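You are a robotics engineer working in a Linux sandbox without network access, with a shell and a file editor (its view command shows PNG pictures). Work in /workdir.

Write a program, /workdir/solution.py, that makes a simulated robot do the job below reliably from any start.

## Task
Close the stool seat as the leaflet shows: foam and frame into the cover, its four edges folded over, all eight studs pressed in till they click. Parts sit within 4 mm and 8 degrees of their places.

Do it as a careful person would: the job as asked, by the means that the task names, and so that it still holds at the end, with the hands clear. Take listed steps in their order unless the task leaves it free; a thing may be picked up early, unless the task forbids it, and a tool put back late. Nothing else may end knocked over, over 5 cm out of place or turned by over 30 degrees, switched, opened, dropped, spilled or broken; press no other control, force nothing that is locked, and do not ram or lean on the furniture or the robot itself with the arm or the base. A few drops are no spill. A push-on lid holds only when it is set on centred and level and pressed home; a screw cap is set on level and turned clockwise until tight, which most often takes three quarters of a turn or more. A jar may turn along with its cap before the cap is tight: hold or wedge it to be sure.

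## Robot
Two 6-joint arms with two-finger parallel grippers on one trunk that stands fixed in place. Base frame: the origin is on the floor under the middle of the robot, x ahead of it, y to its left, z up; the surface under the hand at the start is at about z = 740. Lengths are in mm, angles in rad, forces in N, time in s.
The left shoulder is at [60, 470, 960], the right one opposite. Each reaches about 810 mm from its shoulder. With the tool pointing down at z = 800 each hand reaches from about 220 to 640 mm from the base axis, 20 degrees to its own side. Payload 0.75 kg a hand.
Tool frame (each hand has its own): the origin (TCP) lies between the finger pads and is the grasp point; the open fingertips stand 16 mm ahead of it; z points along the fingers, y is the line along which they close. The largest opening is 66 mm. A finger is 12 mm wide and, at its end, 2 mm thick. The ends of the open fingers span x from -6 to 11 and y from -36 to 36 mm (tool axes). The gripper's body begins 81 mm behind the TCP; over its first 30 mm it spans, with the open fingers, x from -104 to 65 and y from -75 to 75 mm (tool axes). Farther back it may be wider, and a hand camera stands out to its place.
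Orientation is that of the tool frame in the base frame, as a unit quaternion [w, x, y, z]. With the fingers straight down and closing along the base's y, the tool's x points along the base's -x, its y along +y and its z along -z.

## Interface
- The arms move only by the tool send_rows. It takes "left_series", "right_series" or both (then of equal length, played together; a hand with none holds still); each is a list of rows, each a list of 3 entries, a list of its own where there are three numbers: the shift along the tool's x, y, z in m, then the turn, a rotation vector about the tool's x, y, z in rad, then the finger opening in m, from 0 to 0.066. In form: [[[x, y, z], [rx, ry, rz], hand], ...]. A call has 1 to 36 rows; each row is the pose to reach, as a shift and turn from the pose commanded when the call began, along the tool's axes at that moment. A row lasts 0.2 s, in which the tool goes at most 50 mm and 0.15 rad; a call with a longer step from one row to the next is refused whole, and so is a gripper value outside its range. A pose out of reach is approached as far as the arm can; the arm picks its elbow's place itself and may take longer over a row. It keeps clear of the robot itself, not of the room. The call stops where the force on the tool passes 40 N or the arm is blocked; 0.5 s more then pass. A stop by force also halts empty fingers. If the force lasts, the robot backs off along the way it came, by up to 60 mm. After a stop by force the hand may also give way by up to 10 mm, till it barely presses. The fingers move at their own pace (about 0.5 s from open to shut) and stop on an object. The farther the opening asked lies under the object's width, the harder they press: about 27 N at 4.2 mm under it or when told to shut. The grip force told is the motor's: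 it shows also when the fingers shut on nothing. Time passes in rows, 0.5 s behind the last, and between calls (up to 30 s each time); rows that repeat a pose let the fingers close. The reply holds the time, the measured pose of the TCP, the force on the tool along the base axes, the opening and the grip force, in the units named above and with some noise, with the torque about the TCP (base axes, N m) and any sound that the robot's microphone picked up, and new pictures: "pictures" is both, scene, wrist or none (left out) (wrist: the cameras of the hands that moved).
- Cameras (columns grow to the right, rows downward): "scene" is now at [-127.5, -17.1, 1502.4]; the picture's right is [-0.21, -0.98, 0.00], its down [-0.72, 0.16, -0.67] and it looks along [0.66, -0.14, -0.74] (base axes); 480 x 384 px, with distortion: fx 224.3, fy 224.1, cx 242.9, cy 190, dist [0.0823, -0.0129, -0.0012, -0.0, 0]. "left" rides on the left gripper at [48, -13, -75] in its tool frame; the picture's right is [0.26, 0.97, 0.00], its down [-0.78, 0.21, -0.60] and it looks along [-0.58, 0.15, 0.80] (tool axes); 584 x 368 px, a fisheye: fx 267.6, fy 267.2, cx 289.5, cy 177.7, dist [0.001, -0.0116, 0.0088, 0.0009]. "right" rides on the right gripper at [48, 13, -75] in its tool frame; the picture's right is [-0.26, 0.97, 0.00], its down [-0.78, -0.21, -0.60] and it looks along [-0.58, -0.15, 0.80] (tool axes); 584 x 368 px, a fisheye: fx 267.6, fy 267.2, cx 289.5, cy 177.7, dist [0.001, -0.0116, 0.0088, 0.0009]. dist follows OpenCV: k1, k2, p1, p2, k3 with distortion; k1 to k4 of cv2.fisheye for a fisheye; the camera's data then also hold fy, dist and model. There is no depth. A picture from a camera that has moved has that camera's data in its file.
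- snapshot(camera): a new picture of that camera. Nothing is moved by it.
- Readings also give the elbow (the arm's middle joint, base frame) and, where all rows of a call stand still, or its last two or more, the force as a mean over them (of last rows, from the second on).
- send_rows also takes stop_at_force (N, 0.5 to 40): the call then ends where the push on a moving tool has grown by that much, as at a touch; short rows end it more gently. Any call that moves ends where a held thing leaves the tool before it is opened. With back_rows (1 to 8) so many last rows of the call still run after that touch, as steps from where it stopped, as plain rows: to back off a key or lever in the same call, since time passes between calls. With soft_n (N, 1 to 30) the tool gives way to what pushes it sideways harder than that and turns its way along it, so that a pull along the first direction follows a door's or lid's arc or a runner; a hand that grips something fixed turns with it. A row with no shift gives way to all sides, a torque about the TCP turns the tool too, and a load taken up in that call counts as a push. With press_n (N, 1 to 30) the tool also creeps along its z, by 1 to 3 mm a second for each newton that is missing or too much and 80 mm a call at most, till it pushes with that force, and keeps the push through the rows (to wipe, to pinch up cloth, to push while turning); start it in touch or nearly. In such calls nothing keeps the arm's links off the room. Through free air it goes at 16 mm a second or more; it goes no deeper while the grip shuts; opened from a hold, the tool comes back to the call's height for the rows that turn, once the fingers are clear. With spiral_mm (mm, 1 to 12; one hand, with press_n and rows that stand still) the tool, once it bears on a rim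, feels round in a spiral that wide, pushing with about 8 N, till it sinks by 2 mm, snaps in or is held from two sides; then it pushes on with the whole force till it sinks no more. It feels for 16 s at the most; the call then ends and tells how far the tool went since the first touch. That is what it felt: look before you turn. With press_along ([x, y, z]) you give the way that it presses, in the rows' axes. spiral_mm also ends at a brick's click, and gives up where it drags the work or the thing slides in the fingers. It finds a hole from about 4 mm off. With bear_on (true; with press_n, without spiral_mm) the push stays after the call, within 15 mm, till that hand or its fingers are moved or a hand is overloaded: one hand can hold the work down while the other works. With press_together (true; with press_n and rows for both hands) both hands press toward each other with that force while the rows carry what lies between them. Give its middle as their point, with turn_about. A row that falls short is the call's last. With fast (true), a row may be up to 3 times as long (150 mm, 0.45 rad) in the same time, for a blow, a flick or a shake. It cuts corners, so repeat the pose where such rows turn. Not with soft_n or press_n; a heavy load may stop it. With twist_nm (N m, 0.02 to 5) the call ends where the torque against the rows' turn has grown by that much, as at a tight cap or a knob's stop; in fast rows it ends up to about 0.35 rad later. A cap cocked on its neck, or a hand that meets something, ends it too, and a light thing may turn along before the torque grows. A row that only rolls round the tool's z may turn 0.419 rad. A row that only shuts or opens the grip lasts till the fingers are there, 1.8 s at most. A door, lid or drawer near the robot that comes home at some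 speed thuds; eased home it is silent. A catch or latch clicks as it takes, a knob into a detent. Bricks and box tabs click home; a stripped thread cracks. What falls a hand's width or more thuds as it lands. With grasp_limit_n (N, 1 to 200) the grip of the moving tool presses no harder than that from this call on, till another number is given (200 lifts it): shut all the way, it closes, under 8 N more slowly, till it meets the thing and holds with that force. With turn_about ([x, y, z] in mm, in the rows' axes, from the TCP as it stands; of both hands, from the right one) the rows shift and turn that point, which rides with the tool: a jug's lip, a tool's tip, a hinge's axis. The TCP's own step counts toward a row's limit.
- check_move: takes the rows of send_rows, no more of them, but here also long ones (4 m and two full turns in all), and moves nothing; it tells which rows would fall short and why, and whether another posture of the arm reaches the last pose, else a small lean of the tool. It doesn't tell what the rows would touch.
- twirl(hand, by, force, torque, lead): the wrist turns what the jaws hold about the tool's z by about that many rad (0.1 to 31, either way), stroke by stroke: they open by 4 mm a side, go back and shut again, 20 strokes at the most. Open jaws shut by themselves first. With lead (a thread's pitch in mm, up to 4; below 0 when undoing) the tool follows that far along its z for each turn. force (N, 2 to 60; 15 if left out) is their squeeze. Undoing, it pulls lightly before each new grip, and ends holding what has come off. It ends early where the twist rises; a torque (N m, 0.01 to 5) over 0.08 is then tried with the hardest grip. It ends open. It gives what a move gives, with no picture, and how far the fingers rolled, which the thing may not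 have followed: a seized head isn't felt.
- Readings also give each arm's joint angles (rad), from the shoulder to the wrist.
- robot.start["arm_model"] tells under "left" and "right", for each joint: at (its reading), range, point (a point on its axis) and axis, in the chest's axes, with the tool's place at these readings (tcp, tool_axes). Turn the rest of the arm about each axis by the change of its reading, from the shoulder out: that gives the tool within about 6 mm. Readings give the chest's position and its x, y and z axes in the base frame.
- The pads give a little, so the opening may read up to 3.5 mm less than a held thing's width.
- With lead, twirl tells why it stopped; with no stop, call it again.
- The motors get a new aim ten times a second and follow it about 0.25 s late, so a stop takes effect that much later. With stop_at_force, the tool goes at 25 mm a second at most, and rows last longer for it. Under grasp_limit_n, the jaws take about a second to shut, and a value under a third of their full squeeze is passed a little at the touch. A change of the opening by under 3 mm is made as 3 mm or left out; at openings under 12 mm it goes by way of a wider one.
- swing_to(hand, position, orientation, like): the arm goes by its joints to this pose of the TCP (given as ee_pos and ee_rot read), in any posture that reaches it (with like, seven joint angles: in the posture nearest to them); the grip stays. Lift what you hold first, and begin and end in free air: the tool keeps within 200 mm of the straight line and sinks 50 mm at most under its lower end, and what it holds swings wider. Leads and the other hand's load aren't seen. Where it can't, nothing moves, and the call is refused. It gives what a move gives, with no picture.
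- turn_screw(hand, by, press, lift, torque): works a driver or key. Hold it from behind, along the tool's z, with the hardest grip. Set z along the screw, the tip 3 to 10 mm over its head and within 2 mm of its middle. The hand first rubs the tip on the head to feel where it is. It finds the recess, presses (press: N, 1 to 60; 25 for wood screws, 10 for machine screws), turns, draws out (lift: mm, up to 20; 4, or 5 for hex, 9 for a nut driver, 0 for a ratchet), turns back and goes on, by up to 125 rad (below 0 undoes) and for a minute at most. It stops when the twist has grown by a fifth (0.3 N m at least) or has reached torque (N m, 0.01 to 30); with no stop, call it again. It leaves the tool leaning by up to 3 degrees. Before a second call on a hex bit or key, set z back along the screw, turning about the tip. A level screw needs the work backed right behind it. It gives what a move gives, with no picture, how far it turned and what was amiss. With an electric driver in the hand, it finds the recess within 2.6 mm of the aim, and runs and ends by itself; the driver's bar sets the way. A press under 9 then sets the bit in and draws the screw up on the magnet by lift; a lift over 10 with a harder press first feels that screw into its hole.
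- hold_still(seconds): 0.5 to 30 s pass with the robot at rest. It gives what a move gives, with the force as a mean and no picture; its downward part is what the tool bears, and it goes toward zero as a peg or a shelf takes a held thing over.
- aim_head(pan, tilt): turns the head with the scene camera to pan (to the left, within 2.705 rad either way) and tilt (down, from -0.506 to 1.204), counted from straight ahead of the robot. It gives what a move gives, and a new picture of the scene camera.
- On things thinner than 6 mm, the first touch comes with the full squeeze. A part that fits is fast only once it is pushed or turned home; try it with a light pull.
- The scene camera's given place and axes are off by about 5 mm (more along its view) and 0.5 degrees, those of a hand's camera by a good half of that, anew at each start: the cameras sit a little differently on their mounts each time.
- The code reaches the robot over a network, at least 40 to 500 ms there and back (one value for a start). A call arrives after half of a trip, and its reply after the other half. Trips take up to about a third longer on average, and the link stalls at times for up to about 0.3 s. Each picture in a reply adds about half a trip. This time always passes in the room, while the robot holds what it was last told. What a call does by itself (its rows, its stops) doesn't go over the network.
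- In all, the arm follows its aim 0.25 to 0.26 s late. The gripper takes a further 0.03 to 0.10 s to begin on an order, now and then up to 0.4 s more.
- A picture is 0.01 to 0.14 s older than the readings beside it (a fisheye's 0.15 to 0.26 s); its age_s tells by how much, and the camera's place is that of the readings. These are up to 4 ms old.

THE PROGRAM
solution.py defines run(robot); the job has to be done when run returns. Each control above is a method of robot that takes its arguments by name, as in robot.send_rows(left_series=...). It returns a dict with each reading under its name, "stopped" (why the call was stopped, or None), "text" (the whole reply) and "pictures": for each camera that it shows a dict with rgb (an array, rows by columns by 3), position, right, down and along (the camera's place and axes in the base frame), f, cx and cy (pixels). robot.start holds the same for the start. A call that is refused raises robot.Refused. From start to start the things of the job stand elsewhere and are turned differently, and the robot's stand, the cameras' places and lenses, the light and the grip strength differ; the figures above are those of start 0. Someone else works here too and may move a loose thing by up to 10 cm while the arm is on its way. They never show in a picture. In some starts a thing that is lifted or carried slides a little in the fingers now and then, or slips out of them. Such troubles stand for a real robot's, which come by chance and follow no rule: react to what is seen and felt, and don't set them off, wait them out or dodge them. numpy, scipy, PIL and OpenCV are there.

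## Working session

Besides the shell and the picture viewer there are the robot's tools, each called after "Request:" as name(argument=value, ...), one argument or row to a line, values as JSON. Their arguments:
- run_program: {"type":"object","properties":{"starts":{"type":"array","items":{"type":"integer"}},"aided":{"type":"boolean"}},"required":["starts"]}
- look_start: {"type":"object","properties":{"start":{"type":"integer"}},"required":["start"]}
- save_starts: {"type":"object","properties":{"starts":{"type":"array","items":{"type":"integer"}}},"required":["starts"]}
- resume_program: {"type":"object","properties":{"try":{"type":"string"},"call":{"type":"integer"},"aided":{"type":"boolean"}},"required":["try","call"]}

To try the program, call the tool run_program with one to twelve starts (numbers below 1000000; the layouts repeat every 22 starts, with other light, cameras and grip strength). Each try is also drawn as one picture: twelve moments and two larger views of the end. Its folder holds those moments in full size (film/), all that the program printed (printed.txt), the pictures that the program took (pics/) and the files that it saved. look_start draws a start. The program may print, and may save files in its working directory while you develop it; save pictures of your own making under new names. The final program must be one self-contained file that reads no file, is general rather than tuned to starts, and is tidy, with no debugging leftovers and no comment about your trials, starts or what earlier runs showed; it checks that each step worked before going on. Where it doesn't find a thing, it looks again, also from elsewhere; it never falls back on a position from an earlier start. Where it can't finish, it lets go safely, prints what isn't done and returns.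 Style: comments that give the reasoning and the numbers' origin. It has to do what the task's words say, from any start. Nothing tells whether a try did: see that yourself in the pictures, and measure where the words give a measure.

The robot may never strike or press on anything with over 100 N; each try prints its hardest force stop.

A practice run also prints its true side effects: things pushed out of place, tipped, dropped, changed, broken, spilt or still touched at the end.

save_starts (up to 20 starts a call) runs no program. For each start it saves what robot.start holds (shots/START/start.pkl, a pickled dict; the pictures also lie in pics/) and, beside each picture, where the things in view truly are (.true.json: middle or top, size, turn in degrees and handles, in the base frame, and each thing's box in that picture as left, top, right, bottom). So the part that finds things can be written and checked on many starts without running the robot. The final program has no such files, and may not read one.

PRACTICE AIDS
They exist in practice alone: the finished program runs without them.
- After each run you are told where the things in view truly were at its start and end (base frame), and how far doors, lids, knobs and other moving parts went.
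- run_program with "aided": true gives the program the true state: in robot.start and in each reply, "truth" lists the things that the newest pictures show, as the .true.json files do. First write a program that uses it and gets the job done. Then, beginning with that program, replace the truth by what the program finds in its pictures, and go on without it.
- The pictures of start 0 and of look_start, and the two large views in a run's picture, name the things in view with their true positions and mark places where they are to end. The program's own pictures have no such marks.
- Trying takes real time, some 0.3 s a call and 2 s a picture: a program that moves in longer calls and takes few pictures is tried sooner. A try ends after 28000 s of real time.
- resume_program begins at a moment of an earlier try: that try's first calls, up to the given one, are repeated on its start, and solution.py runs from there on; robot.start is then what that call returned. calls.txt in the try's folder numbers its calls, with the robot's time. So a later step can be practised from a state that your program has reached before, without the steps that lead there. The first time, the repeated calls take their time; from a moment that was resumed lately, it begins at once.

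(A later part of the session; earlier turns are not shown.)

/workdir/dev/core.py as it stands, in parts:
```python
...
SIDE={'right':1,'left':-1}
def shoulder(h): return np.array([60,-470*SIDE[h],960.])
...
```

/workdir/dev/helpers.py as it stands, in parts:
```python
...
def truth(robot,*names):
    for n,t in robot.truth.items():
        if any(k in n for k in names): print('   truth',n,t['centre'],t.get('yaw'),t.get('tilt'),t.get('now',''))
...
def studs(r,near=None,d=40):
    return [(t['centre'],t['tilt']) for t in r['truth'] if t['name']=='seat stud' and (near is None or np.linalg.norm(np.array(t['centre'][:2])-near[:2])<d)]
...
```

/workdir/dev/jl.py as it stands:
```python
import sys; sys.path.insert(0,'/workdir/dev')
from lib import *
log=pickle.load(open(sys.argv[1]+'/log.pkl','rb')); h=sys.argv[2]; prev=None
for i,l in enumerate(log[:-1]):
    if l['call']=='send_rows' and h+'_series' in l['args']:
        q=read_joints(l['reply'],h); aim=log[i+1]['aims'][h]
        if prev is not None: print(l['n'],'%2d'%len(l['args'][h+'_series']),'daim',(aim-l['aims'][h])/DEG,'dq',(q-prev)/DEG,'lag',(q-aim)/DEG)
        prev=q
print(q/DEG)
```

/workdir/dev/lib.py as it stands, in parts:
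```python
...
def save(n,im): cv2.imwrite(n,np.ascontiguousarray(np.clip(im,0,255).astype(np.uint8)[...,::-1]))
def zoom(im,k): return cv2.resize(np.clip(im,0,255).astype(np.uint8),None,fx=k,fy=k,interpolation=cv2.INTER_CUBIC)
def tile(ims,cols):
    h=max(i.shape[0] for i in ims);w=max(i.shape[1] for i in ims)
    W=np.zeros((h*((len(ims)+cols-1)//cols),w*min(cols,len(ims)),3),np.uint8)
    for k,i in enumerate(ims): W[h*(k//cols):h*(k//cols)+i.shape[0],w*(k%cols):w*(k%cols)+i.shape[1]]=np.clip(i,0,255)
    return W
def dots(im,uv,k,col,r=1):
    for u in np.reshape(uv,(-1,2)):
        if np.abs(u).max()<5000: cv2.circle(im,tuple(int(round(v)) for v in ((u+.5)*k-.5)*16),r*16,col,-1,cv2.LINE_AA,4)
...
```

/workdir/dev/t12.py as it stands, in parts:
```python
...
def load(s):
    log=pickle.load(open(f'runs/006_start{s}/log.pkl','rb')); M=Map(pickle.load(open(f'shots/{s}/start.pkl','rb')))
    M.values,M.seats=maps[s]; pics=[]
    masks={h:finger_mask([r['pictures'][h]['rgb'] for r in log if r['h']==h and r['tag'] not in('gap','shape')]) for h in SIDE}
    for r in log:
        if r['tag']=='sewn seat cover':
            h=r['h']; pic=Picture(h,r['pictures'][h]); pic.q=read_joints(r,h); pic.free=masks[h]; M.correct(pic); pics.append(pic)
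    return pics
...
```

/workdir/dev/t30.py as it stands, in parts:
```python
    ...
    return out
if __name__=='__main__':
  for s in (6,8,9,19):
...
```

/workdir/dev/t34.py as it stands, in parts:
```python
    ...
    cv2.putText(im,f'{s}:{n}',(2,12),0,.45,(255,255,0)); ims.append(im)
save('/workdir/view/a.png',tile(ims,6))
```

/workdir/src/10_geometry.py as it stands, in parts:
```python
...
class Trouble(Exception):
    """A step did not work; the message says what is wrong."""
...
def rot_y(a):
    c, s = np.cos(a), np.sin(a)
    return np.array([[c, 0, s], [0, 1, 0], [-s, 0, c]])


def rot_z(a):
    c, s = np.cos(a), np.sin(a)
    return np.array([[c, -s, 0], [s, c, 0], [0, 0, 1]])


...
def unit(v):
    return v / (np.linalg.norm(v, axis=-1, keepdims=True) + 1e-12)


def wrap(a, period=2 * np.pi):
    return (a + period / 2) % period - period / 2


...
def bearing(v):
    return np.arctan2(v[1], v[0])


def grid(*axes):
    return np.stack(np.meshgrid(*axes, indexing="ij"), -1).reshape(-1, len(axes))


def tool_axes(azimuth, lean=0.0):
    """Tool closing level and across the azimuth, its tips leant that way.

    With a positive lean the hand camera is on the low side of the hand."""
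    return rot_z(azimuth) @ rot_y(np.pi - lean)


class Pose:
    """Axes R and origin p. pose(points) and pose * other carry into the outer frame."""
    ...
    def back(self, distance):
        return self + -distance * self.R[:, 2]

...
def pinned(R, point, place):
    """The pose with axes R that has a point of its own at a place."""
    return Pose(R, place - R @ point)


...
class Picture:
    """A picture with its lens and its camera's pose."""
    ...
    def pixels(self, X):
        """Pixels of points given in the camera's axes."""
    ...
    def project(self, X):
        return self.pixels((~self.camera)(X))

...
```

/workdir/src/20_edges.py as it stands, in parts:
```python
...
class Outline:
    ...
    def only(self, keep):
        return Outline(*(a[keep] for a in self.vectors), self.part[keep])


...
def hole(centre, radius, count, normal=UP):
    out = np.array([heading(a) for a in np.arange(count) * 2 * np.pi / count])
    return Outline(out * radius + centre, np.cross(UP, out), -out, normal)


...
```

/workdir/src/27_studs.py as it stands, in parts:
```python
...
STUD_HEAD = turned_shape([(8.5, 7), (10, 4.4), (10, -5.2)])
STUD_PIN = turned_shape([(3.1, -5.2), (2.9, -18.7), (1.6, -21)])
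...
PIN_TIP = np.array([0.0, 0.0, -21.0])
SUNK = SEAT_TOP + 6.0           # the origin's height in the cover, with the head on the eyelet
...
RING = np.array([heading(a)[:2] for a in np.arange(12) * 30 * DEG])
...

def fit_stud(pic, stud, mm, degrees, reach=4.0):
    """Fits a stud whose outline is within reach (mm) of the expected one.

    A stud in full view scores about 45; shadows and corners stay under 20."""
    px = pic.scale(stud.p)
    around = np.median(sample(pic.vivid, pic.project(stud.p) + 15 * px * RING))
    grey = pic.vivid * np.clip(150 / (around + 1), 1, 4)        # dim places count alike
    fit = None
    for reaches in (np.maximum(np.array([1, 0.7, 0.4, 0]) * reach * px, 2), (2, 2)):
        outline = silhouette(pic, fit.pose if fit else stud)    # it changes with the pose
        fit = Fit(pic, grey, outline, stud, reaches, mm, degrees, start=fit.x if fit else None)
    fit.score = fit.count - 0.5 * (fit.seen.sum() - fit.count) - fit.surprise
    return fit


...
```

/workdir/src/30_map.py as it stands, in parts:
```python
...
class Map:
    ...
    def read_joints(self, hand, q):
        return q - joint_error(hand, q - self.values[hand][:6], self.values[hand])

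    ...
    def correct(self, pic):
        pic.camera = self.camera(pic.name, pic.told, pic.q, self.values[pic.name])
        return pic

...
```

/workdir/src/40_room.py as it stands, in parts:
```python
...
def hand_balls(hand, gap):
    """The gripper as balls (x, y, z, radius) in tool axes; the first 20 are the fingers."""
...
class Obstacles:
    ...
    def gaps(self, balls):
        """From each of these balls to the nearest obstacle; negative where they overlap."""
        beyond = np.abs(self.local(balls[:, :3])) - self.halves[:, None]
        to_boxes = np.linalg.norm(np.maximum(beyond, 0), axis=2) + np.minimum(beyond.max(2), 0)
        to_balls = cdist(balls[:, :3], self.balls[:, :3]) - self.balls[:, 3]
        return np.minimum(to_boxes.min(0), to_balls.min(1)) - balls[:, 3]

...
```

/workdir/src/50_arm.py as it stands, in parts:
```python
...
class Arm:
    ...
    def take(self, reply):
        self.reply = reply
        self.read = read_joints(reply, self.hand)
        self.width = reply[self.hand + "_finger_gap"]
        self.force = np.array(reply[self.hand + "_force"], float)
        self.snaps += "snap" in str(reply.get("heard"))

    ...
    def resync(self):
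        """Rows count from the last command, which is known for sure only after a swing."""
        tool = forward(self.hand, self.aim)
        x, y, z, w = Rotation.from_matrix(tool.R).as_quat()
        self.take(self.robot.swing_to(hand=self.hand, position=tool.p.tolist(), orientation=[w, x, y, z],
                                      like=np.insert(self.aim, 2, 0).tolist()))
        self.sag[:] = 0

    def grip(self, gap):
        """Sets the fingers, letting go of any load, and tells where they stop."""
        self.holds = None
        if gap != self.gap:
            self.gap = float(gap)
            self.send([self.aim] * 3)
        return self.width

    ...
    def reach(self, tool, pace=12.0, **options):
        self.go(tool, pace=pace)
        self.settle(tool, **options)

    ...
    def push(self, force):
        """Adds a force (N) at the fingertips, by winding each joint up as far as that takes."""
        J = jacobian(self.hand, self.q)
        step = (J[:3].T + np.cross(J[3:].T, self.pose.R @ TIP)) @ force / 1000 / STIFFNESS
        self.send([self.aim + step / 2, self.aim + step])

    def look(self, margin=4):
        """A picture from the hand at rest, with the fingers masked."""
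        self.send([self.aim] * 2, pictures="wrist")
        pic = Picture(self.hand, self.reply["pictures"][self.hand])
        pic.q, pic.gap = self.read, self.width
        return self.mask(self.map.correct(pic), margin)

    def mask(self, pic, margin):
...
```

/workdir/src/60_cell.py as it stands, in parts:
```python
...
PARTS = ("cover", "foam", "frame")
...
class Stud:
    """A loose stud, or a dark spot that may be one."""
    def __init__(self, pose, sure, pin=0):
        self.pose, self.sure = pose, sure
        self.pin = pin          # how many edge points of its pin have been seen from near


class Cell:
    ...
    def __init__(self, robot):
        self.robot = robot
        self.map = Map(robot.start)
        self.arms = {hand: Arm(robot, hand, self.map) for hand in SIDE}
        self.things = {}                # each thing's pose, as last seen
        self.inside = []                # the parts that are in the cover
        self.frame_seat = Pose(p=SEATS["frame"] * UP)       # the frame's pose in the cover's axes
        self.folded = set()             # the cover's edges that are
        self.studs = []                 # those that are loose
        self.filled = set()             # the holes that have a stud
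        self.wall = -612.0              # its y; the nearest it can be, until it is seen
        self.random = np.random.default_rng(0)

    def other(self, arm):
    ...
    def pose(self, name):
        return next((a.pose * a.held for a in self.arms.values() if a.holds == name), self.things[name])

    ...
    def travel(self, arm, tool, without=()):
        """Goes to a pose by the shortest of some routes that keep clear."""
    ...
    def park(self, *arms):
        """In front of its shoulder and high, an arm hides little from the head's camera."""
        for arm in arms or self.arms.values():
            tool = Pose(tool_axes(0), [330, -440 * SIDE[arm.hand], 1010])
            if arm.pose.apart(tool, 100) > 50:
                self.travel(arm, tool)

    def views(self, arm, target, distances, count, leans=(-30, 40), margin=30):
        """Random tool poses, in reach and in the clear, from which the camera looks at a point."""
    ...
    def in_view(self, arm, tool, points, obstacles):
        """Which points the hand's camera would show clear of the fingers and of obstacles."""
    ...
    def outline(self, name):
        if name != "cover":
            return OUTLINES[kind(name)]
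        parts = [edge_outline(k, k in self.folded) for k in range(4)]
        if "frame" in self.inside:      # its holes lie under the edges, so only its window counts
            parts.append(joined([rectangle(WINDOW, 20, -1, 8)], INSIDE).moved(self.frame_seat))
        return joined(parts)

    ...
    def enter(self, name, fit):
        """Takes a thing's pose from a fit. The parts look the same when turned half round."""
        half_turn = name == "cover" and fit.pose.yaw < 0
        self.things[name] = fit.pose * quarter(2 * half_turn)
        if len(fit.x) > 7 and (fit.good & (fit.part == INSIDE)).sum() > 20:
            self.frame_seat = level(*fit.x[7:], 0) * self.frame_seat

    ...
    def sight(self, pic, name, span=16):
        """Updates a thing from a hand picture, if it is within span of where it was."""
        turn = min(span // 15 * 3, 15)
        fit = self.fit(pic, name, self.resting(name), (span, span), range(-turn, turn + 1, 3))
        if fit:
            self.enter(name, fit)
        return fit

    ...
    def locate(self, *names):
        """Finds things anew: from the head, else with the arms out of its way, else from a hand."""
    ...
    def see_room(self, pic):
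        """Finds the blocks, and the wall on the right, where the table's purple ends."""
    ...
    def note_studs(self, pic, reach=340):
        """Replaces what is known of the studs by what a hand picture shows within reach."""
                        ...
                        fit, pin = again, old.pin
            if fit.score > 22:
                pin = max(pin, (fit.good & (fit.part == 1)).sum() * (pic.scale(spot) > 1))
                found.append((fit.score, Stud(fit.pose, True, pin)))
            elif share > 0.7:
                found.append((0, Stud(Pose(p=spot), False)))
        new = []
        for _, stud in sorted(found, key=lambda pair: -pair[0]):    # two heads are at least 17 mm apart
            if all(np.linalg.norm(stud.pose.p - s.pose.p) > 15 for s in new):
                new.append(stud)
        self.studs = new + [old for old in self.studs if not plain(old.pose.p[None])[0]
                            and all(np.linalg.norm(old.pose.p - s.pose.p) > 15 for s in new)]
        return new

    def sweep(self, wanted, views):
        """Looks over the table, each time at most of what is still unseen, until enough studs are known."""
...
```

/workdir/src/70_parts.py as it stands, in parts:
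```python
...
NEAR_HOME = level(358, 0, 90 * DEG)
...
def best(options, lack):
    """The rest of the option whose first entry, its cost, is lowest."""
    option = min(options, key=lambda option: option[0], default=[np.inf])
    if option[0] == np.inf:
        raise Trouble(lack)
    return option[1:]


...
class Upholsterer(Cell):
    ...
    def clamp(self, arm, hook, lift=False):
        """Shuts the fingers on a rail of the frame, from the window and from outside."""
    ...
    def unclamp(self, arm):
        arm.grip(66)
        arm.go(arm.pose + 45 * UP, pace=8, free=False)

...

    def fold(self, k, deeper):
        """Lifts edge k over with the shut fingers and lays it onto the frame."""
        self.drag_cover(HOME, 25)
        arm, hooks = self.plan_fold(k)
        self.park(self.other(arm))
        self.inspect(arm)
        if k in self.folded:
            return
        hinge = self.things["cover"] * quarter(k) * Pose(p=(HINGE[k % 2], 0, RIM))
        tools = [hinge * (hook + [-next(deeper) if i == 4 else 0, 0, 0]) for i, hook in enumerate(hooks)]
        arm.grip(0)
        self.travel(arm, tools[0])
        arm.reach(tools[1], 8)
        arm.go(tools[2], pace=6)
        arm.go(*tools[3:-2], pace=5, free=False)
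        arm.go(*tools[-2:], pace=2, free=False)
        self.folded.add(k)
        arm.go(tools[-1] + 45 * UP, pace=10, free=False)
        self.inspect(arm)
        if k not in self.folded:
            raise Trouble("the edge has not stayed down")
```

```bash
cd /workdir; df -h . | tail -1; du -sh runs; ls runs/039_start6 runs/039_start6/pics | head -30; head -5 runs/039_start6/calls.txt; python3 - <<'E'
import pickle
L=pickle.load(open('runs/037_start3/log.pkl','rb'))
for e in L:
    if e['reply'].get('heard'): print(e['n'],e['reply']['heard'])
L=pickle.load(open('runs/039_start6/log.pkl','rb'))
print([(e['n'],list(e['reply']['pictures'])) for e in L if e['reply'].get('pictures')][:8])
print(L[5]['reply']['text'])
print({k:v for k,v in [e for e in L if e['reply'].get('pictures')][0]['reply']['pictures']['scene'].items() if k!='rgb'})
E
```

```text
/dev/vda        252G  2.2G   79G   3% /
755M	runs
runs/039_start6:
calls.txt
ck_survey.pkl
film
film.png
log.pkl
pics
printed.txt
solution.py

runs/039_start6/pics:
000_left.json
000_left.png
000_right.json
000_right.png
000_scene.json
000_scene.png
001_scene.json
001_scene.png
010_scene.json
010_scene.png
013_right.json
013_right.png
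015_right.json
015_right.png
018_right.json
018_right.png
021_right.json
021_right.png
024_right.json
1 1.3 s aim_head
2 3.0 s send_rows
3 5.4 s send_rows
4 6.3 s swing_to
5 7.7 s send_rows
475 snap
[(1, ['scene']), (8, ['scene']), (10, ['right']), (12, ['right']), (14, ['right']), (16, ['right']), (18, ['right']), (20, ['right'])]
time_s: 12.0
left_ee_pos: [330.4, 440.6, 1013.0]
left_ee_rot: [0.009, -0.002, 1.0, -0.011]
left_force: [7.2, -1.3, 3.6]
left_wrist_torque: [0.05, 0.23, 0.04]
left_finger_gap: 66.0
left_grasp_force: 0.1
left_joint angles: [0.093, -0.284, 0.0, 2.03, 0.023, 1.379, 0.091]
left_elbow: [32.9, 471.9, 1265.0]
right_ee_pos: [330.4, -440.7, 1012.8]
right_ee_rot: [0.01, -0.002, 1.0, 0.002]
right_force: [2.8, 0.6, 0.0]
right_wrist_torque: [0.02, -0.18, -0.05]
right_finger_gap: 66.0
right_grasp_force: 0.0
right_joint angles: [0.108, -0.284, 0.0, 2.03, 0.0, 1.379, 0.103]
right_elbow: [33.0, -473.0, 1265.1]
left joints allow a turn about the tool's z of: [3.142, -2.967]
chest position: [-0.0, -0.0, 960.0]
chest axes: [[1.0, 0.0, 0.0], [0.0, 1.0, 0.0], [0.0, 0.0, 1.0]]
head pan, tilt: [0.0, 0.85]
{'position': array([-126.5,    0. , 1501.1]), 'right': array([ 6.e-04, -1.e+00,  0.e+00]), 'down': array([-7.516e-01, -5.000e-04, -6.596e-01]), 'along': array([ 6.596e-01,  4.000e-04, -7.516e-01]), 'f': 199.7, 'cx': 242.9, 'cy': 190.0, 'fy': 199.5, 'dist': array([ 0.0823, -0.0129, -0.0012, -0.    ,  0.    ]), 'model': 'radial', 'age_s': 0.079}
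```

```bash
cd /workdir; cat > src/80_setting.py <<'E'
# ---------------------------------------------------------------- the studs

STUD_GAP = 36                   # 8 mm to spare on either side of a head
LEANS = range(-35, 51, 5)       # beyond these, the gripper's body or its camera meets the table
# Held at these leans a stud goes in with the camera seeing both its pin and the eyelet.
SETTING_LEANS = 15 * DEG, 58 * DEG
EYELET = hole([0, 0, 0], 7.25, 40)


def setting_lean(held):
    """The lean at which the tool has the stud it holds upright."""
    return np.arctan2(-held.R[0, 2], -held.R[2, 2])


def settable(held):
    return SETTING_LEANS[0] - 0.01 < setting_lean(held) < SETTING_LEANS[1]


def stud_grips(stud):
    """Costs and tool poses for taking a stud by the sides of its head, cheapest first."""
    axis, grips = stud.R[:, 2], []
    azimuths = np.arange(24) * 15 * DEG if abs(axis[2]) > 0.9 else bearing(axis) + np.array([0, np.pi])
    for azimuth, lean, up in itertools.product(azimuths, LEANS, (1.2, 3.5)):
        tool = pinned(tool_axes(azimuth, lean * DEG), PINCH, stud.p + up * UP)
        held = ~tool * stud
        if settable(held):
            cost = ((setting_lean(held) / DEG - 30) / 20) ** 2
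        else:       # it has to be laid down and taken anew, so its head should come off the table
            cost = 8 + max(abs(setting_lean(held)) / DEG - 130, 0) / 4 + abs(lean - 25) / 60
        grips.append((cost + up / 4, tool))
    return sorted(grips, key=lambda grip: grip[0])


class Studder(Upholsterer):
    """Sets the studs into their holes and presses them home."""

    def socket(self, k):
        """The pose of a stud that is in hole k."""
        return self.things["cover"] * Pose(p=HOLES[k] + SUNK * UP)

    # ------------------------------------------------------------ taking a stud

    def plan_stud(self, stud, arms, obstacles=None):
        """The best cost, arm and tool pose for taking a stud."""
        choice = np.inf, None, None
        for arm in arms:
            if np.linalg.norm(stud.pose.p - shoulder(arm.hand)) > 830:
                continue
            around = obstacles or self.obstacles(arm, (stud, self.other(arm)))
            balls = hand_balls(arm.hand, STUD_GAP)
            own_holes = sum(self.socket(k).p[1] * SIDE[arm.hand] < 0 for k in range(8) if k not in self.filled)
            for cost, tool in stud_grips(stud.pose):
                cost += 0 if own_holes else 4
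                if cost >= choice[0]:
                    break
                cost += self.cost(arm, [tool, tool.back(25), tool.back(60)], balls, around, 8, 0)
                if cost < choice[0]:
                    choice = cost, arm, tool
        return choice

    def see_stud(self, arm, stud, within):
        """Takes a stud's pose from a new picture. It may have been moved, or have been a shadow."""
        seen = [s for s in self.note_studs(arm.look(), 240) if s.sure]
        again = min(seen, key=lambda s: np.linalg.norm(s.pose.p - stud.pose.p), default=None)
        if again is None or np.linalg.norm(again.pose.p - stud.pose.p) > within:
            self.studs = [s for s in self.studs if s is not stud]
            raise Trouble("a stud is not where it was")
        return again

    def study(self, stud):
        """Looks at a stud from near, from one side after another, until its pin has shown."""
        arm, sides = self.arms["left" if stud.pose.p[1] > 0 else "right"], []
        for _ in range(3):
            hiding, seat, options = self.obstacles(arm, (stud,)), self.map.seat(arm.hand), []
            points = stud.pose.p + np.vstack([np.zeros(3), 20 * np.c_[RING, np.zeros(12)]])
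            for tool in self.views(arm, stud.pose.p, (150, 200), 500, (10, 50), 20):
                side = unit(tool(seat.p) - stud.pose.p)
                options.append((abs(side[2] - 0.7) + max([side @ s for s in sides], default=0)
                                - 2 * self.in_view(arm, tool, points, hiding).mean(), tool, side))
            tool, side = best(options, "no place to look at a stud from")
            sides.append(side)
            arm.grip(66)
            self.travel(arm, tool)
            stud = self.see_stud(arm, stud, 20)
            if stud.pin >= 8 or stud.pose.tilt > 170 * DEG and len(sides) > 1:
                break
        return stud

    def take_stud(self):
        if not self.studs:
            self.sweep(1, 14)
        if not self.studs:
            raise Trouble("no loose stud is to be seen")
        # The plain ones first, which clears the way to the others; those that have failed last.
        stud = min(self.studs, key=lambda s: (s.failures, not s.sure, s.pose.tilt > 30 * DEG, s.pose.p[0]))
        stud.failures += 1
        if stud.pin < 8 and not (stud.sure and stud.pose.tilt < 30 * DEG):
            stud = self.study(stud)
        for _ in range(2):
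            arm, tool = best([self.plan_stud(stud, self.arms.values())], "no grip takes a stud")
            self.make_way(arm, tool)
            arm.grip(STUD_GAP)
            self.travel(arm, tool.back(60))
            before, stud = stud.pose, self.see_stud(arm, stud, 20)
            if stud.pose.R[:, 2] @ before.R[:, 2] > np.cos(12 * DEG):
                break
        # Seen from the hand that is to take it, its neighbours are known to a millimetre too.
        shift = stud.pose.p - before.p
        balls, around = hand_balls(arm.hand, STUD_GAP), self.obstacles(arm, (stud,))
        if self.cost(arm, [tool + shift], balls, around, 5, -1.5) == np.inf:
            raise Trouble("a stud is harder to get at than it seemed")
        arm.reach((tool + shift).back(25), 8)
        stud = self.see_stud(arm, stud, 6)
        tool += stud.pose.p - before.p
        arm.go(tool.back(10), pace=5)
        arm.reach(tool, 4)
        if not 16 < arm.grip(0) < 21.5:
            raise Trouble("the fingers missed a stud's head")
        self.studs.remove(stud)
        arm.holds, arm.held = "stud", ~arm.pose * stud.pose
        arm.go(tool + 25 * UP, tool.back(30) + 60 * UP, pace=10)
        return arm

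    def make_way(self, arm, tool):
        """Parks the other arm if it is near where this one is going."""
        other = self.other(arm)
        if other.pose.p[1] * SIDE[other.hand] > -400 or np.linalg.norm(other.pose.p - tool.p) < 450:
            self.park(other)

    def see_held(self, arm):
        """Finds the stud in the fingers, which let it turn and slide but not move across them.

        Gives the picture, with the stud masked."""
        pic = arm.look(2)
        tool = arm.pose
        middle = Pose(arm.held.R, arm.held.p * [1, 0, 1])
        # The stud's own axes are laid so that its y is the line along which the fingers close.
        lean = setting_lean(arm.held)
        guesses = [Pose(rot_y(np.pi + lean + turn * DEG), middle.p) for turn in (0, 15, -15, 30, -30)]
        fits = []
        for guess in guesses:
            fits.append(fit_stud(pic, tool * guess, [2, 1.5, 2], [2, 8, 0.01], 3))
            if fits[-1].share > 0.85 and fits[-1].count > 20:
                break
        fit = max(fits, key=lambda fit: fit.score)
        if fit.score > 12:
            arm.held = ~tool * fit.pose
        elif settable(arm.held):
            raise Trouble("the stud does not show in the fingers")
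        arm.mask(pic, 4)
        for shape in STUD_HEAD, STUD_PIN:
            uv = np.round(pic.project((tool * arm.held)(shape))).astype(np.int32)
            cv2.fillConvexPoly(pic.free, cv2.convexHull(uv), 0)
            cv2.polylines(pic.free, [cv2.convexHull(uv)], True, 0, 5)
        return pic

    def lay_down(self, arm):
        """Lays a stud on free table, with its head towards the arm, from where it can be taken well."""
        options = []
        around = [self.obstacles(arm, (self.other(arm), *skip)) for skip in ((), ("table",))]
        balls, lean_held = hand_balls(arm.hand, STUD_GAP), setting_lean(arm.held) / DEG
        # The lean that leaves it most nearly on its side.
        lean = min(LEANS, key=lambda lean: abs(abs(wrap(lean_held - lean, 360)) - 85) + abs(lean) / 10)
        for place in grid(range(280, 521, 40), -SIDE[arm.hand] * np.arange(230, 500, 40), [TABLE + 12.5]):
            room = around[1].gaps(np.r_[place, 0][None])[0]
            for azimuth in np.arange(12) * 30 * DEG if room > 40 else ():
                tool = pinned(tool_axes(azimuth, lean * DEG), arm.held.p, place)
                axis = (tool * arm.held).R[:, 2]
                again = pinned(tool_axes(bearing(axis), LEANS[0] * DEG), PINCH, place - UP)
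                options.append((self.cost(arm, [tool, tool + 70 * UP, again, again.back(60)], balls, around[0], 8, 0)
                                + 40 / room, tool))
        tool, = best(options, "no place to lay a stud down")
        self.travel(arm, tool + 50 * UP)
        arm.reach(tool + 12 * UP, 8)
        arm.go(tool, pace=3, free=False)
        self.studs.append(Stud(arm.pose * arm.held, False))
        arm.grip(STUD_GAP)
        arm.go(tool.back(25) + 10 * UP, tool.back(50) + 40 * UP, pace=8)
        self.study(self.studs[-1])

    # ------------------------------------------------------------ setting it

    def plan_setting(self, arm):
        """A free hole, first of those that the other arm reaches worst, and the tool's azimuth there."""
        obstacles, balls, options = self.obstacles(arm, (self.other(arm),)), hand_balls(arm.hand, STUD_GAP), []
        for k, turn in itertools.product(set(range(8)) - self.filled, range(-90, 91, 10)):
            place = self.socket(k).p
            azimuth = bearing(place - shoulder(arm.hand)) + turn * DEG
            tool = pinned(self.upright(arm, azimuth), arm.held.p, place + 2 * UP)
            options.append((self.cost(arm, [tool, tool + 60 * UP], balls, obstacles, 8, -1)
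                            + abs(turn) / 100 + place[1] * SIDE[arm.hand] / 30 - place[0] / 100, k, azimuth))
        return best(options, "no free hole is within the %s arm's reach" % arm.hand)

    def upright(self, arm, azimuth):
        """The tool's axes with which the stud it holds is upright."""
        R = tool_axes(azimuth, setting_lean(arm.held))
        return rot(np.cross(R @ arm.held.R[:, 2], UP)) @ R

    def see_eyelet(self, pic, k, span):
        """Where the pin has to go: the frame's hole, as far as the eyelet over it allows."""
        whole = self.sight(pic, "cover", span)
        ring = self.things["cover"] * Pose(p=HOLES[k] + (SEAT_TOP + 0.2) * UP)
        fit = Fit(pic, pic.rgb @ np.float32(COLOURS["cover"]), EYELET, ring, (8, 5, 3, 2, 2), [2, 2, 0.5], 0.01)
        if fit.count < 16 or fit.share < 0.7:
            raise Trouble("the eyelet does not show" if whole else "the cover is not where it was")
        offset = ring.R @ ((self.frame_seat(HOLES[k]) - HOLES[k]) * [1, 1, 0])
        return fit.pose.p + offset * min(1, 2 / (np.linalg.norm(offset) + 1e-9))

    def set_stud(self):
        arm = next((a for a in self.arms.values() if a.holds), None) or self.take_stud()
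        self.see_held(arm)
        if not settable(arm.held):
            return self.lay_down(arm)
        k, azimuth = self.plan_setting(arm)

        def over(height):
            """The tool's pose with the pin's tip that high over the eyelet."""
            return pinned(self.upright(arm, azimuth), arm.held(PIN_TIP), eyelet + height * UP)

        eyelet = self.socket(k)((SEAT_TOP - SUNK) * UP)
        self.make_way(arm, over(35))
        self.travel(arm, over(35))
        eyelet = self.see_eyelet(self.see_held(arm), k, 30)
        for _ in range(4):
            arm.reach(over(6), 6, within=0.6, point=arm.held(PIN_TIP), lever=20)
            eyelet = self.see_eyelet(self.see_held(arm), k, 8)
            if np.linalg.norm((over(0).p - arm.pose.p)[:2]) < 1:
                break
        arm.go(over(-12), pace=2, free=False)
        arm.grip(STUD_GAP)
        self.filled.add(k)
        arm.go(arm.pose.back(12) + 4 * UP, arm.pose.back(25) + 20 * UP, pace=6, free=False)
        self.see_seated(arm, k)

    def see_seated(self, arm, k):
        """Checks that hole k has its stud, and gives the middle of that one's top."""
        pic = arm.look()
        self.sight(pic, "cover")
        fit = fit_stud(pic, self.socket(k), [2, 2, 1.5], [3, 3, 0.01], pin=False)
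        off = (~self.socket(k))(fit.pose.p)
        if fit.score < 18 or np.linalg.norm(off[:2]) > 4.5 or off[2] > 4:
            self.filled.discard(k)
            self.note_studs(pic)
            raise Trouble("a stud is not in its hole")
        return fit.pose(7 * UP)

    # ------------------------------------------------------------ pressing

    def plan_press(self, k):
        """The arm that presses stud k with its axes, and how the other one holds the frame meanwhile.

        The foam gives under a press before the stud does. Held beside the stud, the
        frame stays up; once the long rails are fast, the cover holds it."""
        cover, top = self.things["cover"], self.socket(k)(7 * UP)
        presser = self.arms["left" if top[1] > cover.p[1] else "right"]
        holder, sx, sy = self.other(presser), *np.sign(HOLES[k][:2])
        obstacles, balls = self.obstacles(presser, ("studs", holder)), hand_balls(presser.hand, 0)
        if k < 4:
            ways = [tool_axes(cover.yaw + (sx > 0) * np.pi + turn * DEG, lean * DEG)
                    for lean in (35, 42, 49) for turn in (0, 15, -15, 30, -30)]
        else:
            ways = [tool_axes(bearing(top - shoulder(presser.hand)), lean * DEG) for lean in range(0, 41, 10)]
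        R, = best([(self.cost(presser, [pinned(R, TIP, top + z * UP) for z in (-3, 35)], balls, obstacles, 5, 0)
                    + 0.2 * i, R) for i, R in enumerate(ways)], "a stud is out of reach")
        if k >= 4:
            return presser, R, None
        obstacles, balls = self.obstacles(holder, ("cover", "studs", presser)), hand_balls(holder.hand, 66)
        hooks = [pinned(tool_axes((sx < 0) * np.pi, lean * DEG) @ rot_z(np.pi), TIP, [55 * sx, 99 * sy, 55])
                 for lean in (30, 36, 42)]
        hook, = best([(self.cost(holder, [cover * hook + z * UP for z in (-5, 45)], balls, obstacles, 5) + 0.5 * i, hook)
                      for i, hook in enumerate(hooks)], "the frame's rail is out of reach")
        return presser, R, hook

    def snaps(self):
        return sum(arm.snaps for arm in self.arms.values())

    def press_stud(self, k):
        presser, R, hook = self.plan_press(k)
        holder, before = self.other(presser), self.snaps()
        if hook:
            self.park(presser)
            self.clamp(holder, hook, lift=True)
        else:
            self.make_way(presser, self.socket(k))
        presser.grip(0)
        self.travel(presser, pinned(R, TIP, self.socket(k)(42 * UP)))
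        tool = pinned(R, TIP, self.see_seated(presser, k))
        presser.reach(tool + 20 * UP, 8)
        presser.go(tool + 10 * UP, pace=4)
        presser.go(tool + -3 * UP, pace=4, free=False)
        for _ in range(8):      # they snap at 14 to 19 N
            if self.snaps() > before or presser.force[2] > 24:
                break
            presser.push(-4 * UP)
        presser.go(tool + 22 * UP, tool.back(30) + 40 * UP, pace=8, free=False)
        if hook:
            self.park(presser)
            self.unclamp(holder)
        if self.snaps() == before:
            raise Trouble("a stud has not clicked")
        self.clicked.add(k)


E
cat > src/90_job.py <<'E'
# ---------------------------------------------------------------- the job

class Job(Studder):
    def attempt(self, what, step, *arguments, tries=4):
        """Does a step; after a trouble it gets clear, looks round and tries again."""
        for left in reversed(range(tries)):
            try:
                return step(*arguments)
            except (Trouble, self.robot.Refused) as trouble:
                print("%s: %s" % (what, trouble))
                if not left:
                    raise Trouble(what) from trouble
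                self.recover()

    def get_clear(self):
        """Lets go of all but a load, and takes both hands up and aside."""
        for arm in sorted(self.arms.values(), key=lambda arm: arm.width):
            for step in (self.draw_back, self.park):
                try:
                    step(arm)
                except (Trouble, self.robot.Refused) as trouble:
                    print("getting clear: %s" % trouble)

    def draw_back(self, arm):
        if not arm.holds and arm.gap == 0 and arm.width > 8:
            arm.grip(min(arm.width + 16, 66))
        if arm.pose.p[2] < TABLE + 130:
            arm.go(arm.pose + 60 * UP, pace=8, free=False)
        arm.resync()

    def recover(self):
        self.get_clear()
        held = [arm.holds for arm in self.arms.values()]
        try:
            self.locate(*(name for name in PARTS if name in self.things and name not in held))
        except Trouble as trouble:
            print("looking round: %s" % trouble)

    def set_studs(self):
        while len(self.filled) < len(HOLES):
            self.attempt("setting a stud", self.set_stud, tries=8)

    def press_studs(self):
        self.attempt("drawing the seat nearer", self.drag_cover, NEAR_HOME, 8)
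        for k in range(len(HOLES)):
            self.attempt("pressing a stud", self.press_stud, k)

    def run(self):
        self.attempt("looking round", self.survey)
        for name in "foam", "frame":
            self.attempt("putting the %s in" % name, self.put_in, name, tries=6)
        for k in 1, 3, 0, 2:        # the long edges first, as on the leaflet
            self.attempt("folding an edge", self.fold, k)
        self.set_studs()
        self.press_studs()
        self.park()


def run(robot):
    job = Job(robot)
    try:
        job.run()
    except Trouble as trouble:
        job.get_clear()
        print("Not done: %s, and all after it." % trouble)
E
python3 - <<'E'
import re
p='/workdir/src/60_cell.py'; s=open(p).read()
s=s.replace("""        self.pin = pin          # how many edge points of its pin have been seen from near
""","""        self.pin = pin          # how many edge points of its pin have been seen from near
        self.failures = 0       # how often a hand has gone for it
""")
s=s.replace("""        self.filled = set()             # the holes that have a stud
""","""        self.filled = set()             # the holes that have a stud
        self.clicked = set()            # and those whose stud has snapped in
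        self.foldings = [0] * 4         # how often each edge has been led over
""")
s=s.replace("""            if all(np.linalg.norm(stud.pose.p - s.pose.p) > 15 for s in new):
                new.append(stud)
""","""            if all(np.linalg.norm(stud.pose.p - s.pose.p) > 15 for s in new):
                new.append(stud)
                stud.failures = max([old.failures for old in self.studs
                                     if np.linalg.norm(old.pose.p - stud.pose.p) < 15], default=0)
""")
open(p,'w').write(s)
p='/workdir/src/70_parts.py'; s=open(p).read()
s=s.replace("def fold(self, k, deeper):","def fold(self, k):")
s=s.replace("""        tools = [hinge * (hook + [-next(deeper) if i == 4 else 0, 0, 0]) for i, hook in enumerate(hooks)]
""","""        # Where an edge has not stayed down, the fingers follow it farther in and down.
        tools = [hinge * hook for hook in hooks[:-1] + [hooks[-1] + self.foldings[k] * np.array([-3, 0, -2])]]
        self.foldings[k] += 1
""")
open(p,'w').write(s)
p='/workdir/src/27_studs.py'; s=open(p).read()
s=s.replace("def fit_stud(pic, stud, mm, degrees, reach=4.0):","def fit_stud(pic, stud, mm, degrees, reach=4.0, pin=True):")
s=s.replace("""        fit = Fit(pic, grey, outline, stud, reaches, mm, degrees, start=fit.x if fit else None)
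""","""        fit = Fit(pic, grey, outline.only(pin | (outline.part == 0)), stud, reaches, mm, degrees,
                  start=fit.x if fit else None)
""")
open(p,'w').write(s)
E
mkdir -p /tmp/dev_old && mv dev/t[0-9]*.py dev/helpers.py dev/core.py dev/fit.py dev/jl.py dev/summ.py dev/cal.pkl dev/maps.pkl /tmp/dev_old/
cat > dev/runner.py <<'E'
# dev wrapper: logs all calls, keeps checkpoints; experiments live in /workdir/dev/exp.py
import sys,os,time,traceback,types,functools; sys.path.insert(0,'/workdir/dev')
import lib
from lib import *
TR=[]   # trace lines
class Rec:
    def __init__(s,robot): s.r=robot; s.start=robot.start; s.Refused=robot.Refused; s.log=[]; s.n=0; s.stack=[]; s.truth={}; s.studs=[]; s.cell=None; s.note(robot.start)
    def note(s,r):
        T=[t for t in (r.get('truth') or []) if isinstance(t,dict) and 'name' in t]
        for t in T: s.truth[t['name']]=t
        if T: s.studs=[t for t in T if t['name']=='seat stud']
    def __getattr__(s,name):
        f=getattr(s.r,name)
        def call(**k):
            r=f(**k); s.n+=1; s.note(r)
            s.log.append(dict(n=s.n,call=name,args=k,reply=r,tag='/'.join(s.stack),aims={h:a.aim.copy() for h,a in s.cell.arms.items()} if s.cell else None))
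            if r.get('heard') or r.get('stopped'): trace(s,'!! heard',r.get('heard'),'stopped',r.get('stopped'),'/'.join(s.stack))
            return r
        return call
def trace(r,*a):
    TR.append('%4d '%r.n+'  '*len(r.stack)+' '.join(('%.2f'%x if isinstance(x,(float,np.floating)) else str(x)) for x in a))
def checkpoint(cell,name):
    r=cell.robot; cell.robot=None
    for a in cell.arms.values(): a.robot=None
    pickle.dump((cell,r.n),open(f'ck_{name}.pkl','wb')); cell.robot=r
    for a in cell.arms.values(): a.robot=r
    trace(r,'checkpoint',name)
def restore(path,robot):
    cell,n=pickle.load(open(path,'rb')); cell.robot=robot
    if robot is not None: robot.n=n; robot.cell=cell
    for a in cell.arms.values(): a.robot=robot
    return cell
def P(p): return '(%.1f %.1f %.1f y%.1f t%.1f)'%(*p.p,p.yaw/DEG,p.tilt/DEG)
LONG={'cover':'sewn seat cover','foam':'cored foam cushion','frame':'webbed stool frame'}
def T(r,name):
    t=r.truth.get(LONG.get(name,name)); return '' if not t else 'T(%g %g %g y%g t%g)'%(*t['centre'],t['yaw'],t['tilt'])
def TS(r,p,d=40): return ' '.join('T(%g %g %g t%g)'%(*t['centre'],t['tilt']) for t in r.studs if np.linalg.norm(np.array(t['centre'][:2])-p[:2])<d)
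def F(f): return 'None' if not f else 'n%d/%d s%.2f %s'%(f.count,len(f.seen),f.share,P(f.pose))
def short(x):
    if isinstance(x,Arm): return x.hand
    if isinstance(x,Pose): return P(x)
    if isinstance(x,Stud): return 'stud'+P(x.pose)+' sure=%s pin=%d'%(x.sure,x.pin)
    if isinstance(x,(str,int,float,np.integer)): return str(x)
    if isinstance(x,np.ndarray) and x.size<4: return str(x)
    if isinstance(x,Picture): return 'pic:'+x.name
    if isinstance(x,(tuple,list)) and len(x)<4: return '['+', '.join(short(y) for y in x)+']'
    return '.'
def hook(cls,name,after=None,enter=True,ck=None):
    f=getattr(cls,name)
    @functools.wraps(f)
    def g(self,*a,**k):
        r=self.robot
        if not isinstance(r,Rec): return f(self,*a,**k)
        if ck: checkpoint(self,'%04d'%r.n)
        if enter: trace(r,name,*map(short,a))
        r.stack.append(name)
        try: out=f(self,*a,**k)
        except Trouble as e:
            r.stack.pop(); trace(r,'TROUBLE in',name,e) if not getattr(e,'told',0) else 0; e.told=1; raise
        except BaseException: r.stack.pop(); raise
        r.stack.pop()
        if after: trace(r,name,'->',after(self,r,out,*a))
        return out
    setattr(cls,name,g)
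def hooks():
    for n in 'put_in fold set_stud press_stud survey'.split(): hook(Job,n,ck=True)
    for n in 'pull_cover clamp unclamp drag_cover take_part watch slide_home sweep calibrate seek study take_stud lay_down recover'.split(): hook(Job,n)
    hook(Job,'locate',lambda c,r,o,*a:' '.join(n+P(c.things[n])+T(r,n) for n in a),False)
    hook(Job,'sight',lambda c,r,o,pic,n,*a:n+' '+F(o)+T(r,n)+(' seat'+P(c.frame_seat)+T(r,'frame') if 'frame' in c.inside else ''),False)
    hook(Job,'see_load',lambda c,r,o,arm,*a:F(o)+T(r,arm.holds)+' rel'+P(~c.things['cover']*c.pose(arm.holds))+' F%s'%arm.force,False)
    hook(Job,'see_room',lambda c,r,o,*a:'wall %.0f '%c.wall+' '.join(n+P(p) for n,p in c.things.items() if 'block' in n or 'leaf' in n),False)
    hook(Job,'note_studs',lambda c,r,o,*a:'%d known; '%len(c.studs)+' '.join('%s(%.0f %.0f %.0f t%.0f p%d)'%('' if s.sure else '?',*s.pose.p,s.pose.tilt/DEG,s.pin) for s in o),False)
    hook(Job,'see_stud',lambda c,r,o,*a:short(o)+TS(r,o.pose.p,18),False)
    hook(Job,'see_held',lambda c,r,o,arm:'held%s lean %.1f world%s tip%s'%(arm.held.p,setting_lean(arm.held)/DEG,P(arm.pose*arm.held),(arm.pose*arm.held)(PIN_TIP))+TS(r,arm.pose.p,25),False)
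    hook(Job,'see_eyelet',lambda c,r,o,*a:str(o),False)
    hook(Job,'see_seated',lambda c,r,o,*a:str(o)+TS(r,o,18),False)
    hook(Job,'inspect',lambda c,r,o,*a:str(c.folded)+' '+str([(n[:5],t['now']) for n,t in r.truth.items() if 'edge' in n]),False)
    hook(Job,'plan_setting',lambda c,r,o,*a:short(o),False)
    hook(Arm,'grip',lambda a,r,o,g:'%s %s %.1f at %s F%s'%(a.hand,g,o,a.pose(TIP),a.force),False)
    hook(Arm,'push',lambda a,r,o,g:'%s at %s F%s'%(a.hand,a.pose(TIP),a.force),False)
def run(robot):
    r=Rec(robot); ns=dict(globals()); t=time.time(); hooks()
    try:
        exec(compile(open('/workdir/dev/exp.py').read(),'exp.py','exec'),ns); ns['experiment'](r)
    except Exception: traceback.print_exc(limit=-6,file=sys.stdout)
    pickle.dump(r.log,open('log.pkl','wb')); open('trace.txt','w').write('\n'.join(TR)+'\n')
    print('calls',r.n,'pics',sum(len(e['reply'].get('pictures') or {}) for e in r.log),'real %.0f s'%(time.time()-t),'cpu %.0f'%time.process_time())
E
cat > dev/pl.py <<'E'
import sys; sys.path.insert(0,'/workdir/dev')
from runner import *
def log(run): return pickle.load(open(glob.glob(f'/workdir/runs/{run}*/log.pkl')[0],'rb'))
def ck(run,n):
    fs=[f for f in sorted(glob.glob(f'/workdir/runs/{run}*/ck_[0-9]*.pkl')) if int(f[-8:-4])<=n]
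    return restore(fs[-1],None)
def pics(L,c):
    if isinstance(L,str): L=log(L)
    out={}
    for e in L:
        for h,d in (e['reply'].get('pictures') or {}).items():
            p=Picture(h,d)
            if h!='scene':
                if h+'_finger_gap' not in e['reply']: continue
                p.q=read_joints(e['reply'],h); p.gap=e['reply'][h+'_finger_gap']
            p.n=e['n']; p.truth=e['reply'].get('truth'); p.tag=e.get('tag'); p.reply=e['reply']
            if c is not None:
                c.map.correct(p)
                if h!='scene': c.arms[h].mask(p,4)
            out[p.n]=p
    return out
def at(c,L,n):
    "sets the arms' readings to those of call n"
    for a in c.arms.values():
        R=[e['reply'] for e in L if e['n']<=n and a.hand+'_ee_pos' in e['reply']]
        if R: a.take(R[-1])
def sheet(run,ns,out='/workdir/view/a.png',cols=3,k=1):
    ps=pics(run,None); ims=[]
    for n in ns:
        im=zoom(ps[n].rgb,k); cv2.putText(im,str(n),(3,14),0,.5,(255,255,0)); ims.append(im)
    save(out,tile(ims,cols))
def draw(pic,fit,k=2):
    im=zoom(pic.rgb,k); uv=pic.pixels(fit.points)
    dots(im,uv[fit.good],k,(0,255,0)); dots(im,uv[fit.seen&~fit.good],k,(255,0,0)); return im
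if __name__=='__main__':
    sheet(sys.argv[1],[int(n) for n in sys.argv[4:]],cols=int(sys.argv[2]),k=float(sys.argv[3]))
E
cat > dev/exp.py <<'E'
def experiment(robot):
    c=Job(robot); robot.cell=c
    c.attempt('survey',c.survey,tries=1)
    for name in 'foam','frame': c.attempt(name,c.put_in,name,tries=2)
    checkpoint(c,'%04d'%robot.n)
E
python3 -c "
import sys; sys.path.insert(0,'dev'); import runner; runner.hooks(); print('ok')"
```

```text
ok
```

```bash
cd /workdir; cat > dev/t1.py <<'E'
from pl import *
for s in (6,8,9,19):
    L=log(f'039_start{s}'); R=types.SimpleNamespace(start=pickle.load(open(f'/workdir/shots/{s}/start.pkl','rb')))
    c=Job(R); at(c,L,8); ps=pics(L,c); p=ps[8]; T_={t['name']:t for t in p.truth}; t0=time.time()
    for n in PARTS+('leaflet',):
        f=c.fit(p,n,*FIELDS[n]); t=T_.get(LONG.get(n),{}); print(s,n,F(f),t.get('centre'),t.get('yaw'))
        if f: c.enter(n,f)
    c.see_room(p); print(c.wall,[(n,P(q)) for n,q in c.things.items() if 'block' in n],[(t['centre'],t['yaw']) for t in p.truth if 'block' in t['name']],time.time()-t0)
E
cd dev; python3 t1.py
```

```text
6 cover n215/274 s0.78 (384.3 -69.9 740.3 y89.3 t0.0) [378.0, -67.0, 764.0] -91.0
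6 foam n177/177 s1.00 (358.6 220.5 740.0 y5.4 t0.0) [352.0, 225.0, 760.0] 5.0
6 frame n269/285 s0.94 (336.9 -396.2 740.5 y177.6 t0.0) [326.0, -389.0, 750.0] -3.0
6 leaflet n112/112 s1.00 (663.5 -39.9 740.0 y-3.1 t0.0) None None
-682.0 [('block left', '(564.5 254.7 740.0 y90.4 t0.0)'), ('block right', '(568.3 -439.4 740.0 y103.2 t0.0)')] [([545.0, -429.0, 752.0], -78.0), ([546.0, 250.0, 752.0], -90.0)] 0.9995620250701904
8 cover n228/274 s0.83 (459.5 -60.3 740.4 y91.7 t0.0) [461.0, -52.0, 764.0] -89.0
8 foam n218/218 s1.00 (386.2 296.7 739.9 y6.9 t0.0) [387.0, 305.0, 760.0] 7.0
8 frame n251/334 s0.75 (380.9 -424.6 740.4 y-2.2 t0.0) [377.0, -413.0, 750.0] -2.0
8 leaflet n98/112 s0.88 (708.3 -76.6 740.0 y-4.4 t0.0) None None
-642.0 [('block left', '(607.1 290.2 740.0 y90.8 t0.0)'), ('block right', '(594.1 -404.6 740.0 y84.1 t0.0)')] [([577.0, -386.0, 752.0], -97.0), ([596.0, 300.0, 752.0], -90.0)] 1.0922882556915283
9 cover n247/274 s0.90 (392.0 -77.1 739.7 y87.2 t0.0) [395.0, -94.0, 764.0] -93.0
9 foam n218/218 s1.00 (377.5 314.5 739.8 y0.8 t0.0) [376.0, 300.0, 760.0] 1.0
9 frame n313/334 s0.94 (406.7 -407.3 739.4 y0.5 t0.0) [410.0, -427.0, 750.0] 1.0
9 leaflet n112/112 s1.00 (676.7 -32.3 739.9 y-0.7 t0.0) None None
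-646.0 [('block left', '(607.6 263.0 740.0 y89.2 t0.0)'), ('block right', '(600.7 -391.2 740.0 y89.7 t0.0)')] [([596.0, -410.0, 752.0], -90.0), ([596.0, 250.0, 752.0], -90.0)] 1.043684482574463
19 cover n249/274 s0.91 (389.1 -70.5 740.1 y86.9 t0.0) [394.0, -64.0, 764.0] -92.0
19 foam n218/218 s1.00 (387.8 305.6 739.8 y5.1 t0.0) [386.0, 315.0, 760.0] 6.0
19 frame n299/334 s0.90 (372.9 -405.9 740.1 y-2.1 t0.0) [381.0, -400.0, 750.0] -1.0
19 leaflet n112/112 s1.00 (681.8 -49.7 739.9 y0.3 t0.0) None None
-626.0 [('block left', '(598.7 343.5 740.0 y93.5 t0.0)'), ('block right', '(596.4 -365.2 740.0 y90.5 t0.0)')] [([587.0, 348.0, 752.0], -86.0), ([596.0, -360.0, 752.0], -90.0)] 1.063917636871338
```

Request:
run_program(
  starts=[3],
  aided=true,
)

```text
start 3: the program ran to its end; ended at 212 s after 85 calls; force stops 0; side effects: wseat foam is still touched; picture: runs/040_start3/film.png
truly, at the start (base frame, mm): sewn seat cover middle [394.0, -57.0, 764.0], turned -101.0 degrees; cored foam cushion middle [360.0, 262.0, 760.0], turned -4.0 degrees; webbed stool frame middle [344.0, -415.0, 750.0], turned -2.0 degrees; seat stud middle [689.0, 220.0, 754.0], turned -39.0 degrees; seat stud middle [613.0, 215.0, 754.0], turned -160.0 degrees; seat stud middle [614.0, 292.0, 754.0], turned -133.0 degrees; seat stud middle [554.0, 158.0, 754.0], turned -42.0 degrees; seat stud middle [692.0, -342.0, 754.0], turned 0.0 degrees; seat stud middle [621.0, -356.0, 754.0], turned -108.0 degrees; seat stud middle [606.0, -290.0, 754.0], turned -31.0 degrees; right cover edge middle [365.0, -215.0, 790.0], turned to 132.0 degrees (shut 0.0, open 140.0); notched rail middle [418.0, 785.0, 764.0], turned -90.0 degrees; front cover edge middle [251.0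, -30.0, 790.0], turned to 132.0 degrees (shut 0.0, open 140.0); back cover edge middle [537.0, -84.0, 790.0], turned to 132.0 degrees (shut 0.0, open 140.0); long cleat middle [353.0, 872.0, 746.0], turned -90.0 degrees; stud block middle [546.0, -360.0, 752.0], turned -90.0 degrees
truly, at the end (base frame, mm): sewn seat cover middle [394.0, -57.0, 764.0], turned -101.0 degrees; cored foam cushion middle [392.0, -58.0, 858.0], turned -101.0 degrees; webbed stool frame middle [344.0, -415.0, 750.0], turned -2.0 degrees; seat stud middle [689.0, 220.0, 754.0], turned -39.0 degrees; seat stud middle [613.0, 215.0, 754.0], turned -160.0 degrees; seat stud middle [614.0, 292.0, 754.0], turned -133.0 degrees; seat stud middle [554.0, 158.0, 754.0], turned -42.0 degrees; seat stud middle [692.0, -342.0, 754.0], turned 0.0 degrees; seat stud middle [621.0, -356.0, 754.0], turned -108.0 degrees; seat stud middle [606.0, -290.0, 754.0], turned -31.0 degrees; back cover edge middle [537.0, -84.0, 790.0], turned to 132.0 degrees (shut 0.0, open 140.0); front cover edge middle [251.0, -30.0, 790.0], turned to 132.0 degrees (shut 0.0, open 140.0); right cover edge middle [365.0, -215.0, 790.0], turned to 132.0 degrees (shut 0.0, open 140.0); left cover edge middle [424.0, 101.0, 790.0], turned to 132.0 degrees (shut 0.0, open 140.0); leaflet middle [729.0, -29.0, 873.0], turned -94.0 degrees; stud block middle [546.0, -360.0, 752.0], turned -90.0 degrees
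truly, parts that move: right cover edge turns from 0 (shut) to 140 (open) degrees: 132 at the start, 132 to 132 on the way, 132 at the end; front cover edge turns from 0 (shut) to 140 (open) degrees: 132 at the start, 132 to 132 on the way, 132 at the end; back cover edge turns from 0 (shut) to 140 (open) degrees: 132 at the start, 132 to 132 on the way, 132 at the end; left cover edge turns from 0 (shut) to 140 (open) degrees: 132 at the start, 132 to 132 on the way, 132 at the end
foam: the foam does not show in the hand
foam: the foam does not show in the hand
Traceback (most recent call last):
  File "/workdir/src/90_job.py", line 8, in attempt
    return step(*arguments)
  File "/workdir/dev/runner.py", line 57, in g
    try: out=f(self,*a,**k)
             ~^^^^^^^^^^^^^
  File "/workdir/src/70_parts.py", line 219, in put_in
    raise Trouble("the %s does not show in the hand" % name)
lib.Trouble: the foam does not show in the hand

The above exception was the direct cause of the following exception:

Traceback (most recent call last):
  File "/workdir/dev/runner.py", line 84, in run
    exec(compile(open('/workdir/dev/exp.py').read(),'exp.py','exec'),ns); ns['experiment'](r)
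                                                                          ~~~~~~~~~~~~~~~~^^^
  File "exp.py", line 4, in experiment
    from lib import *
    
  File "/workdir/src/90_job.py", line 12, in attempt
    raise Trouble(what) from trouble
lib.Trouble: foam
calls 85 pics 34 real 135 s cpu 18
```

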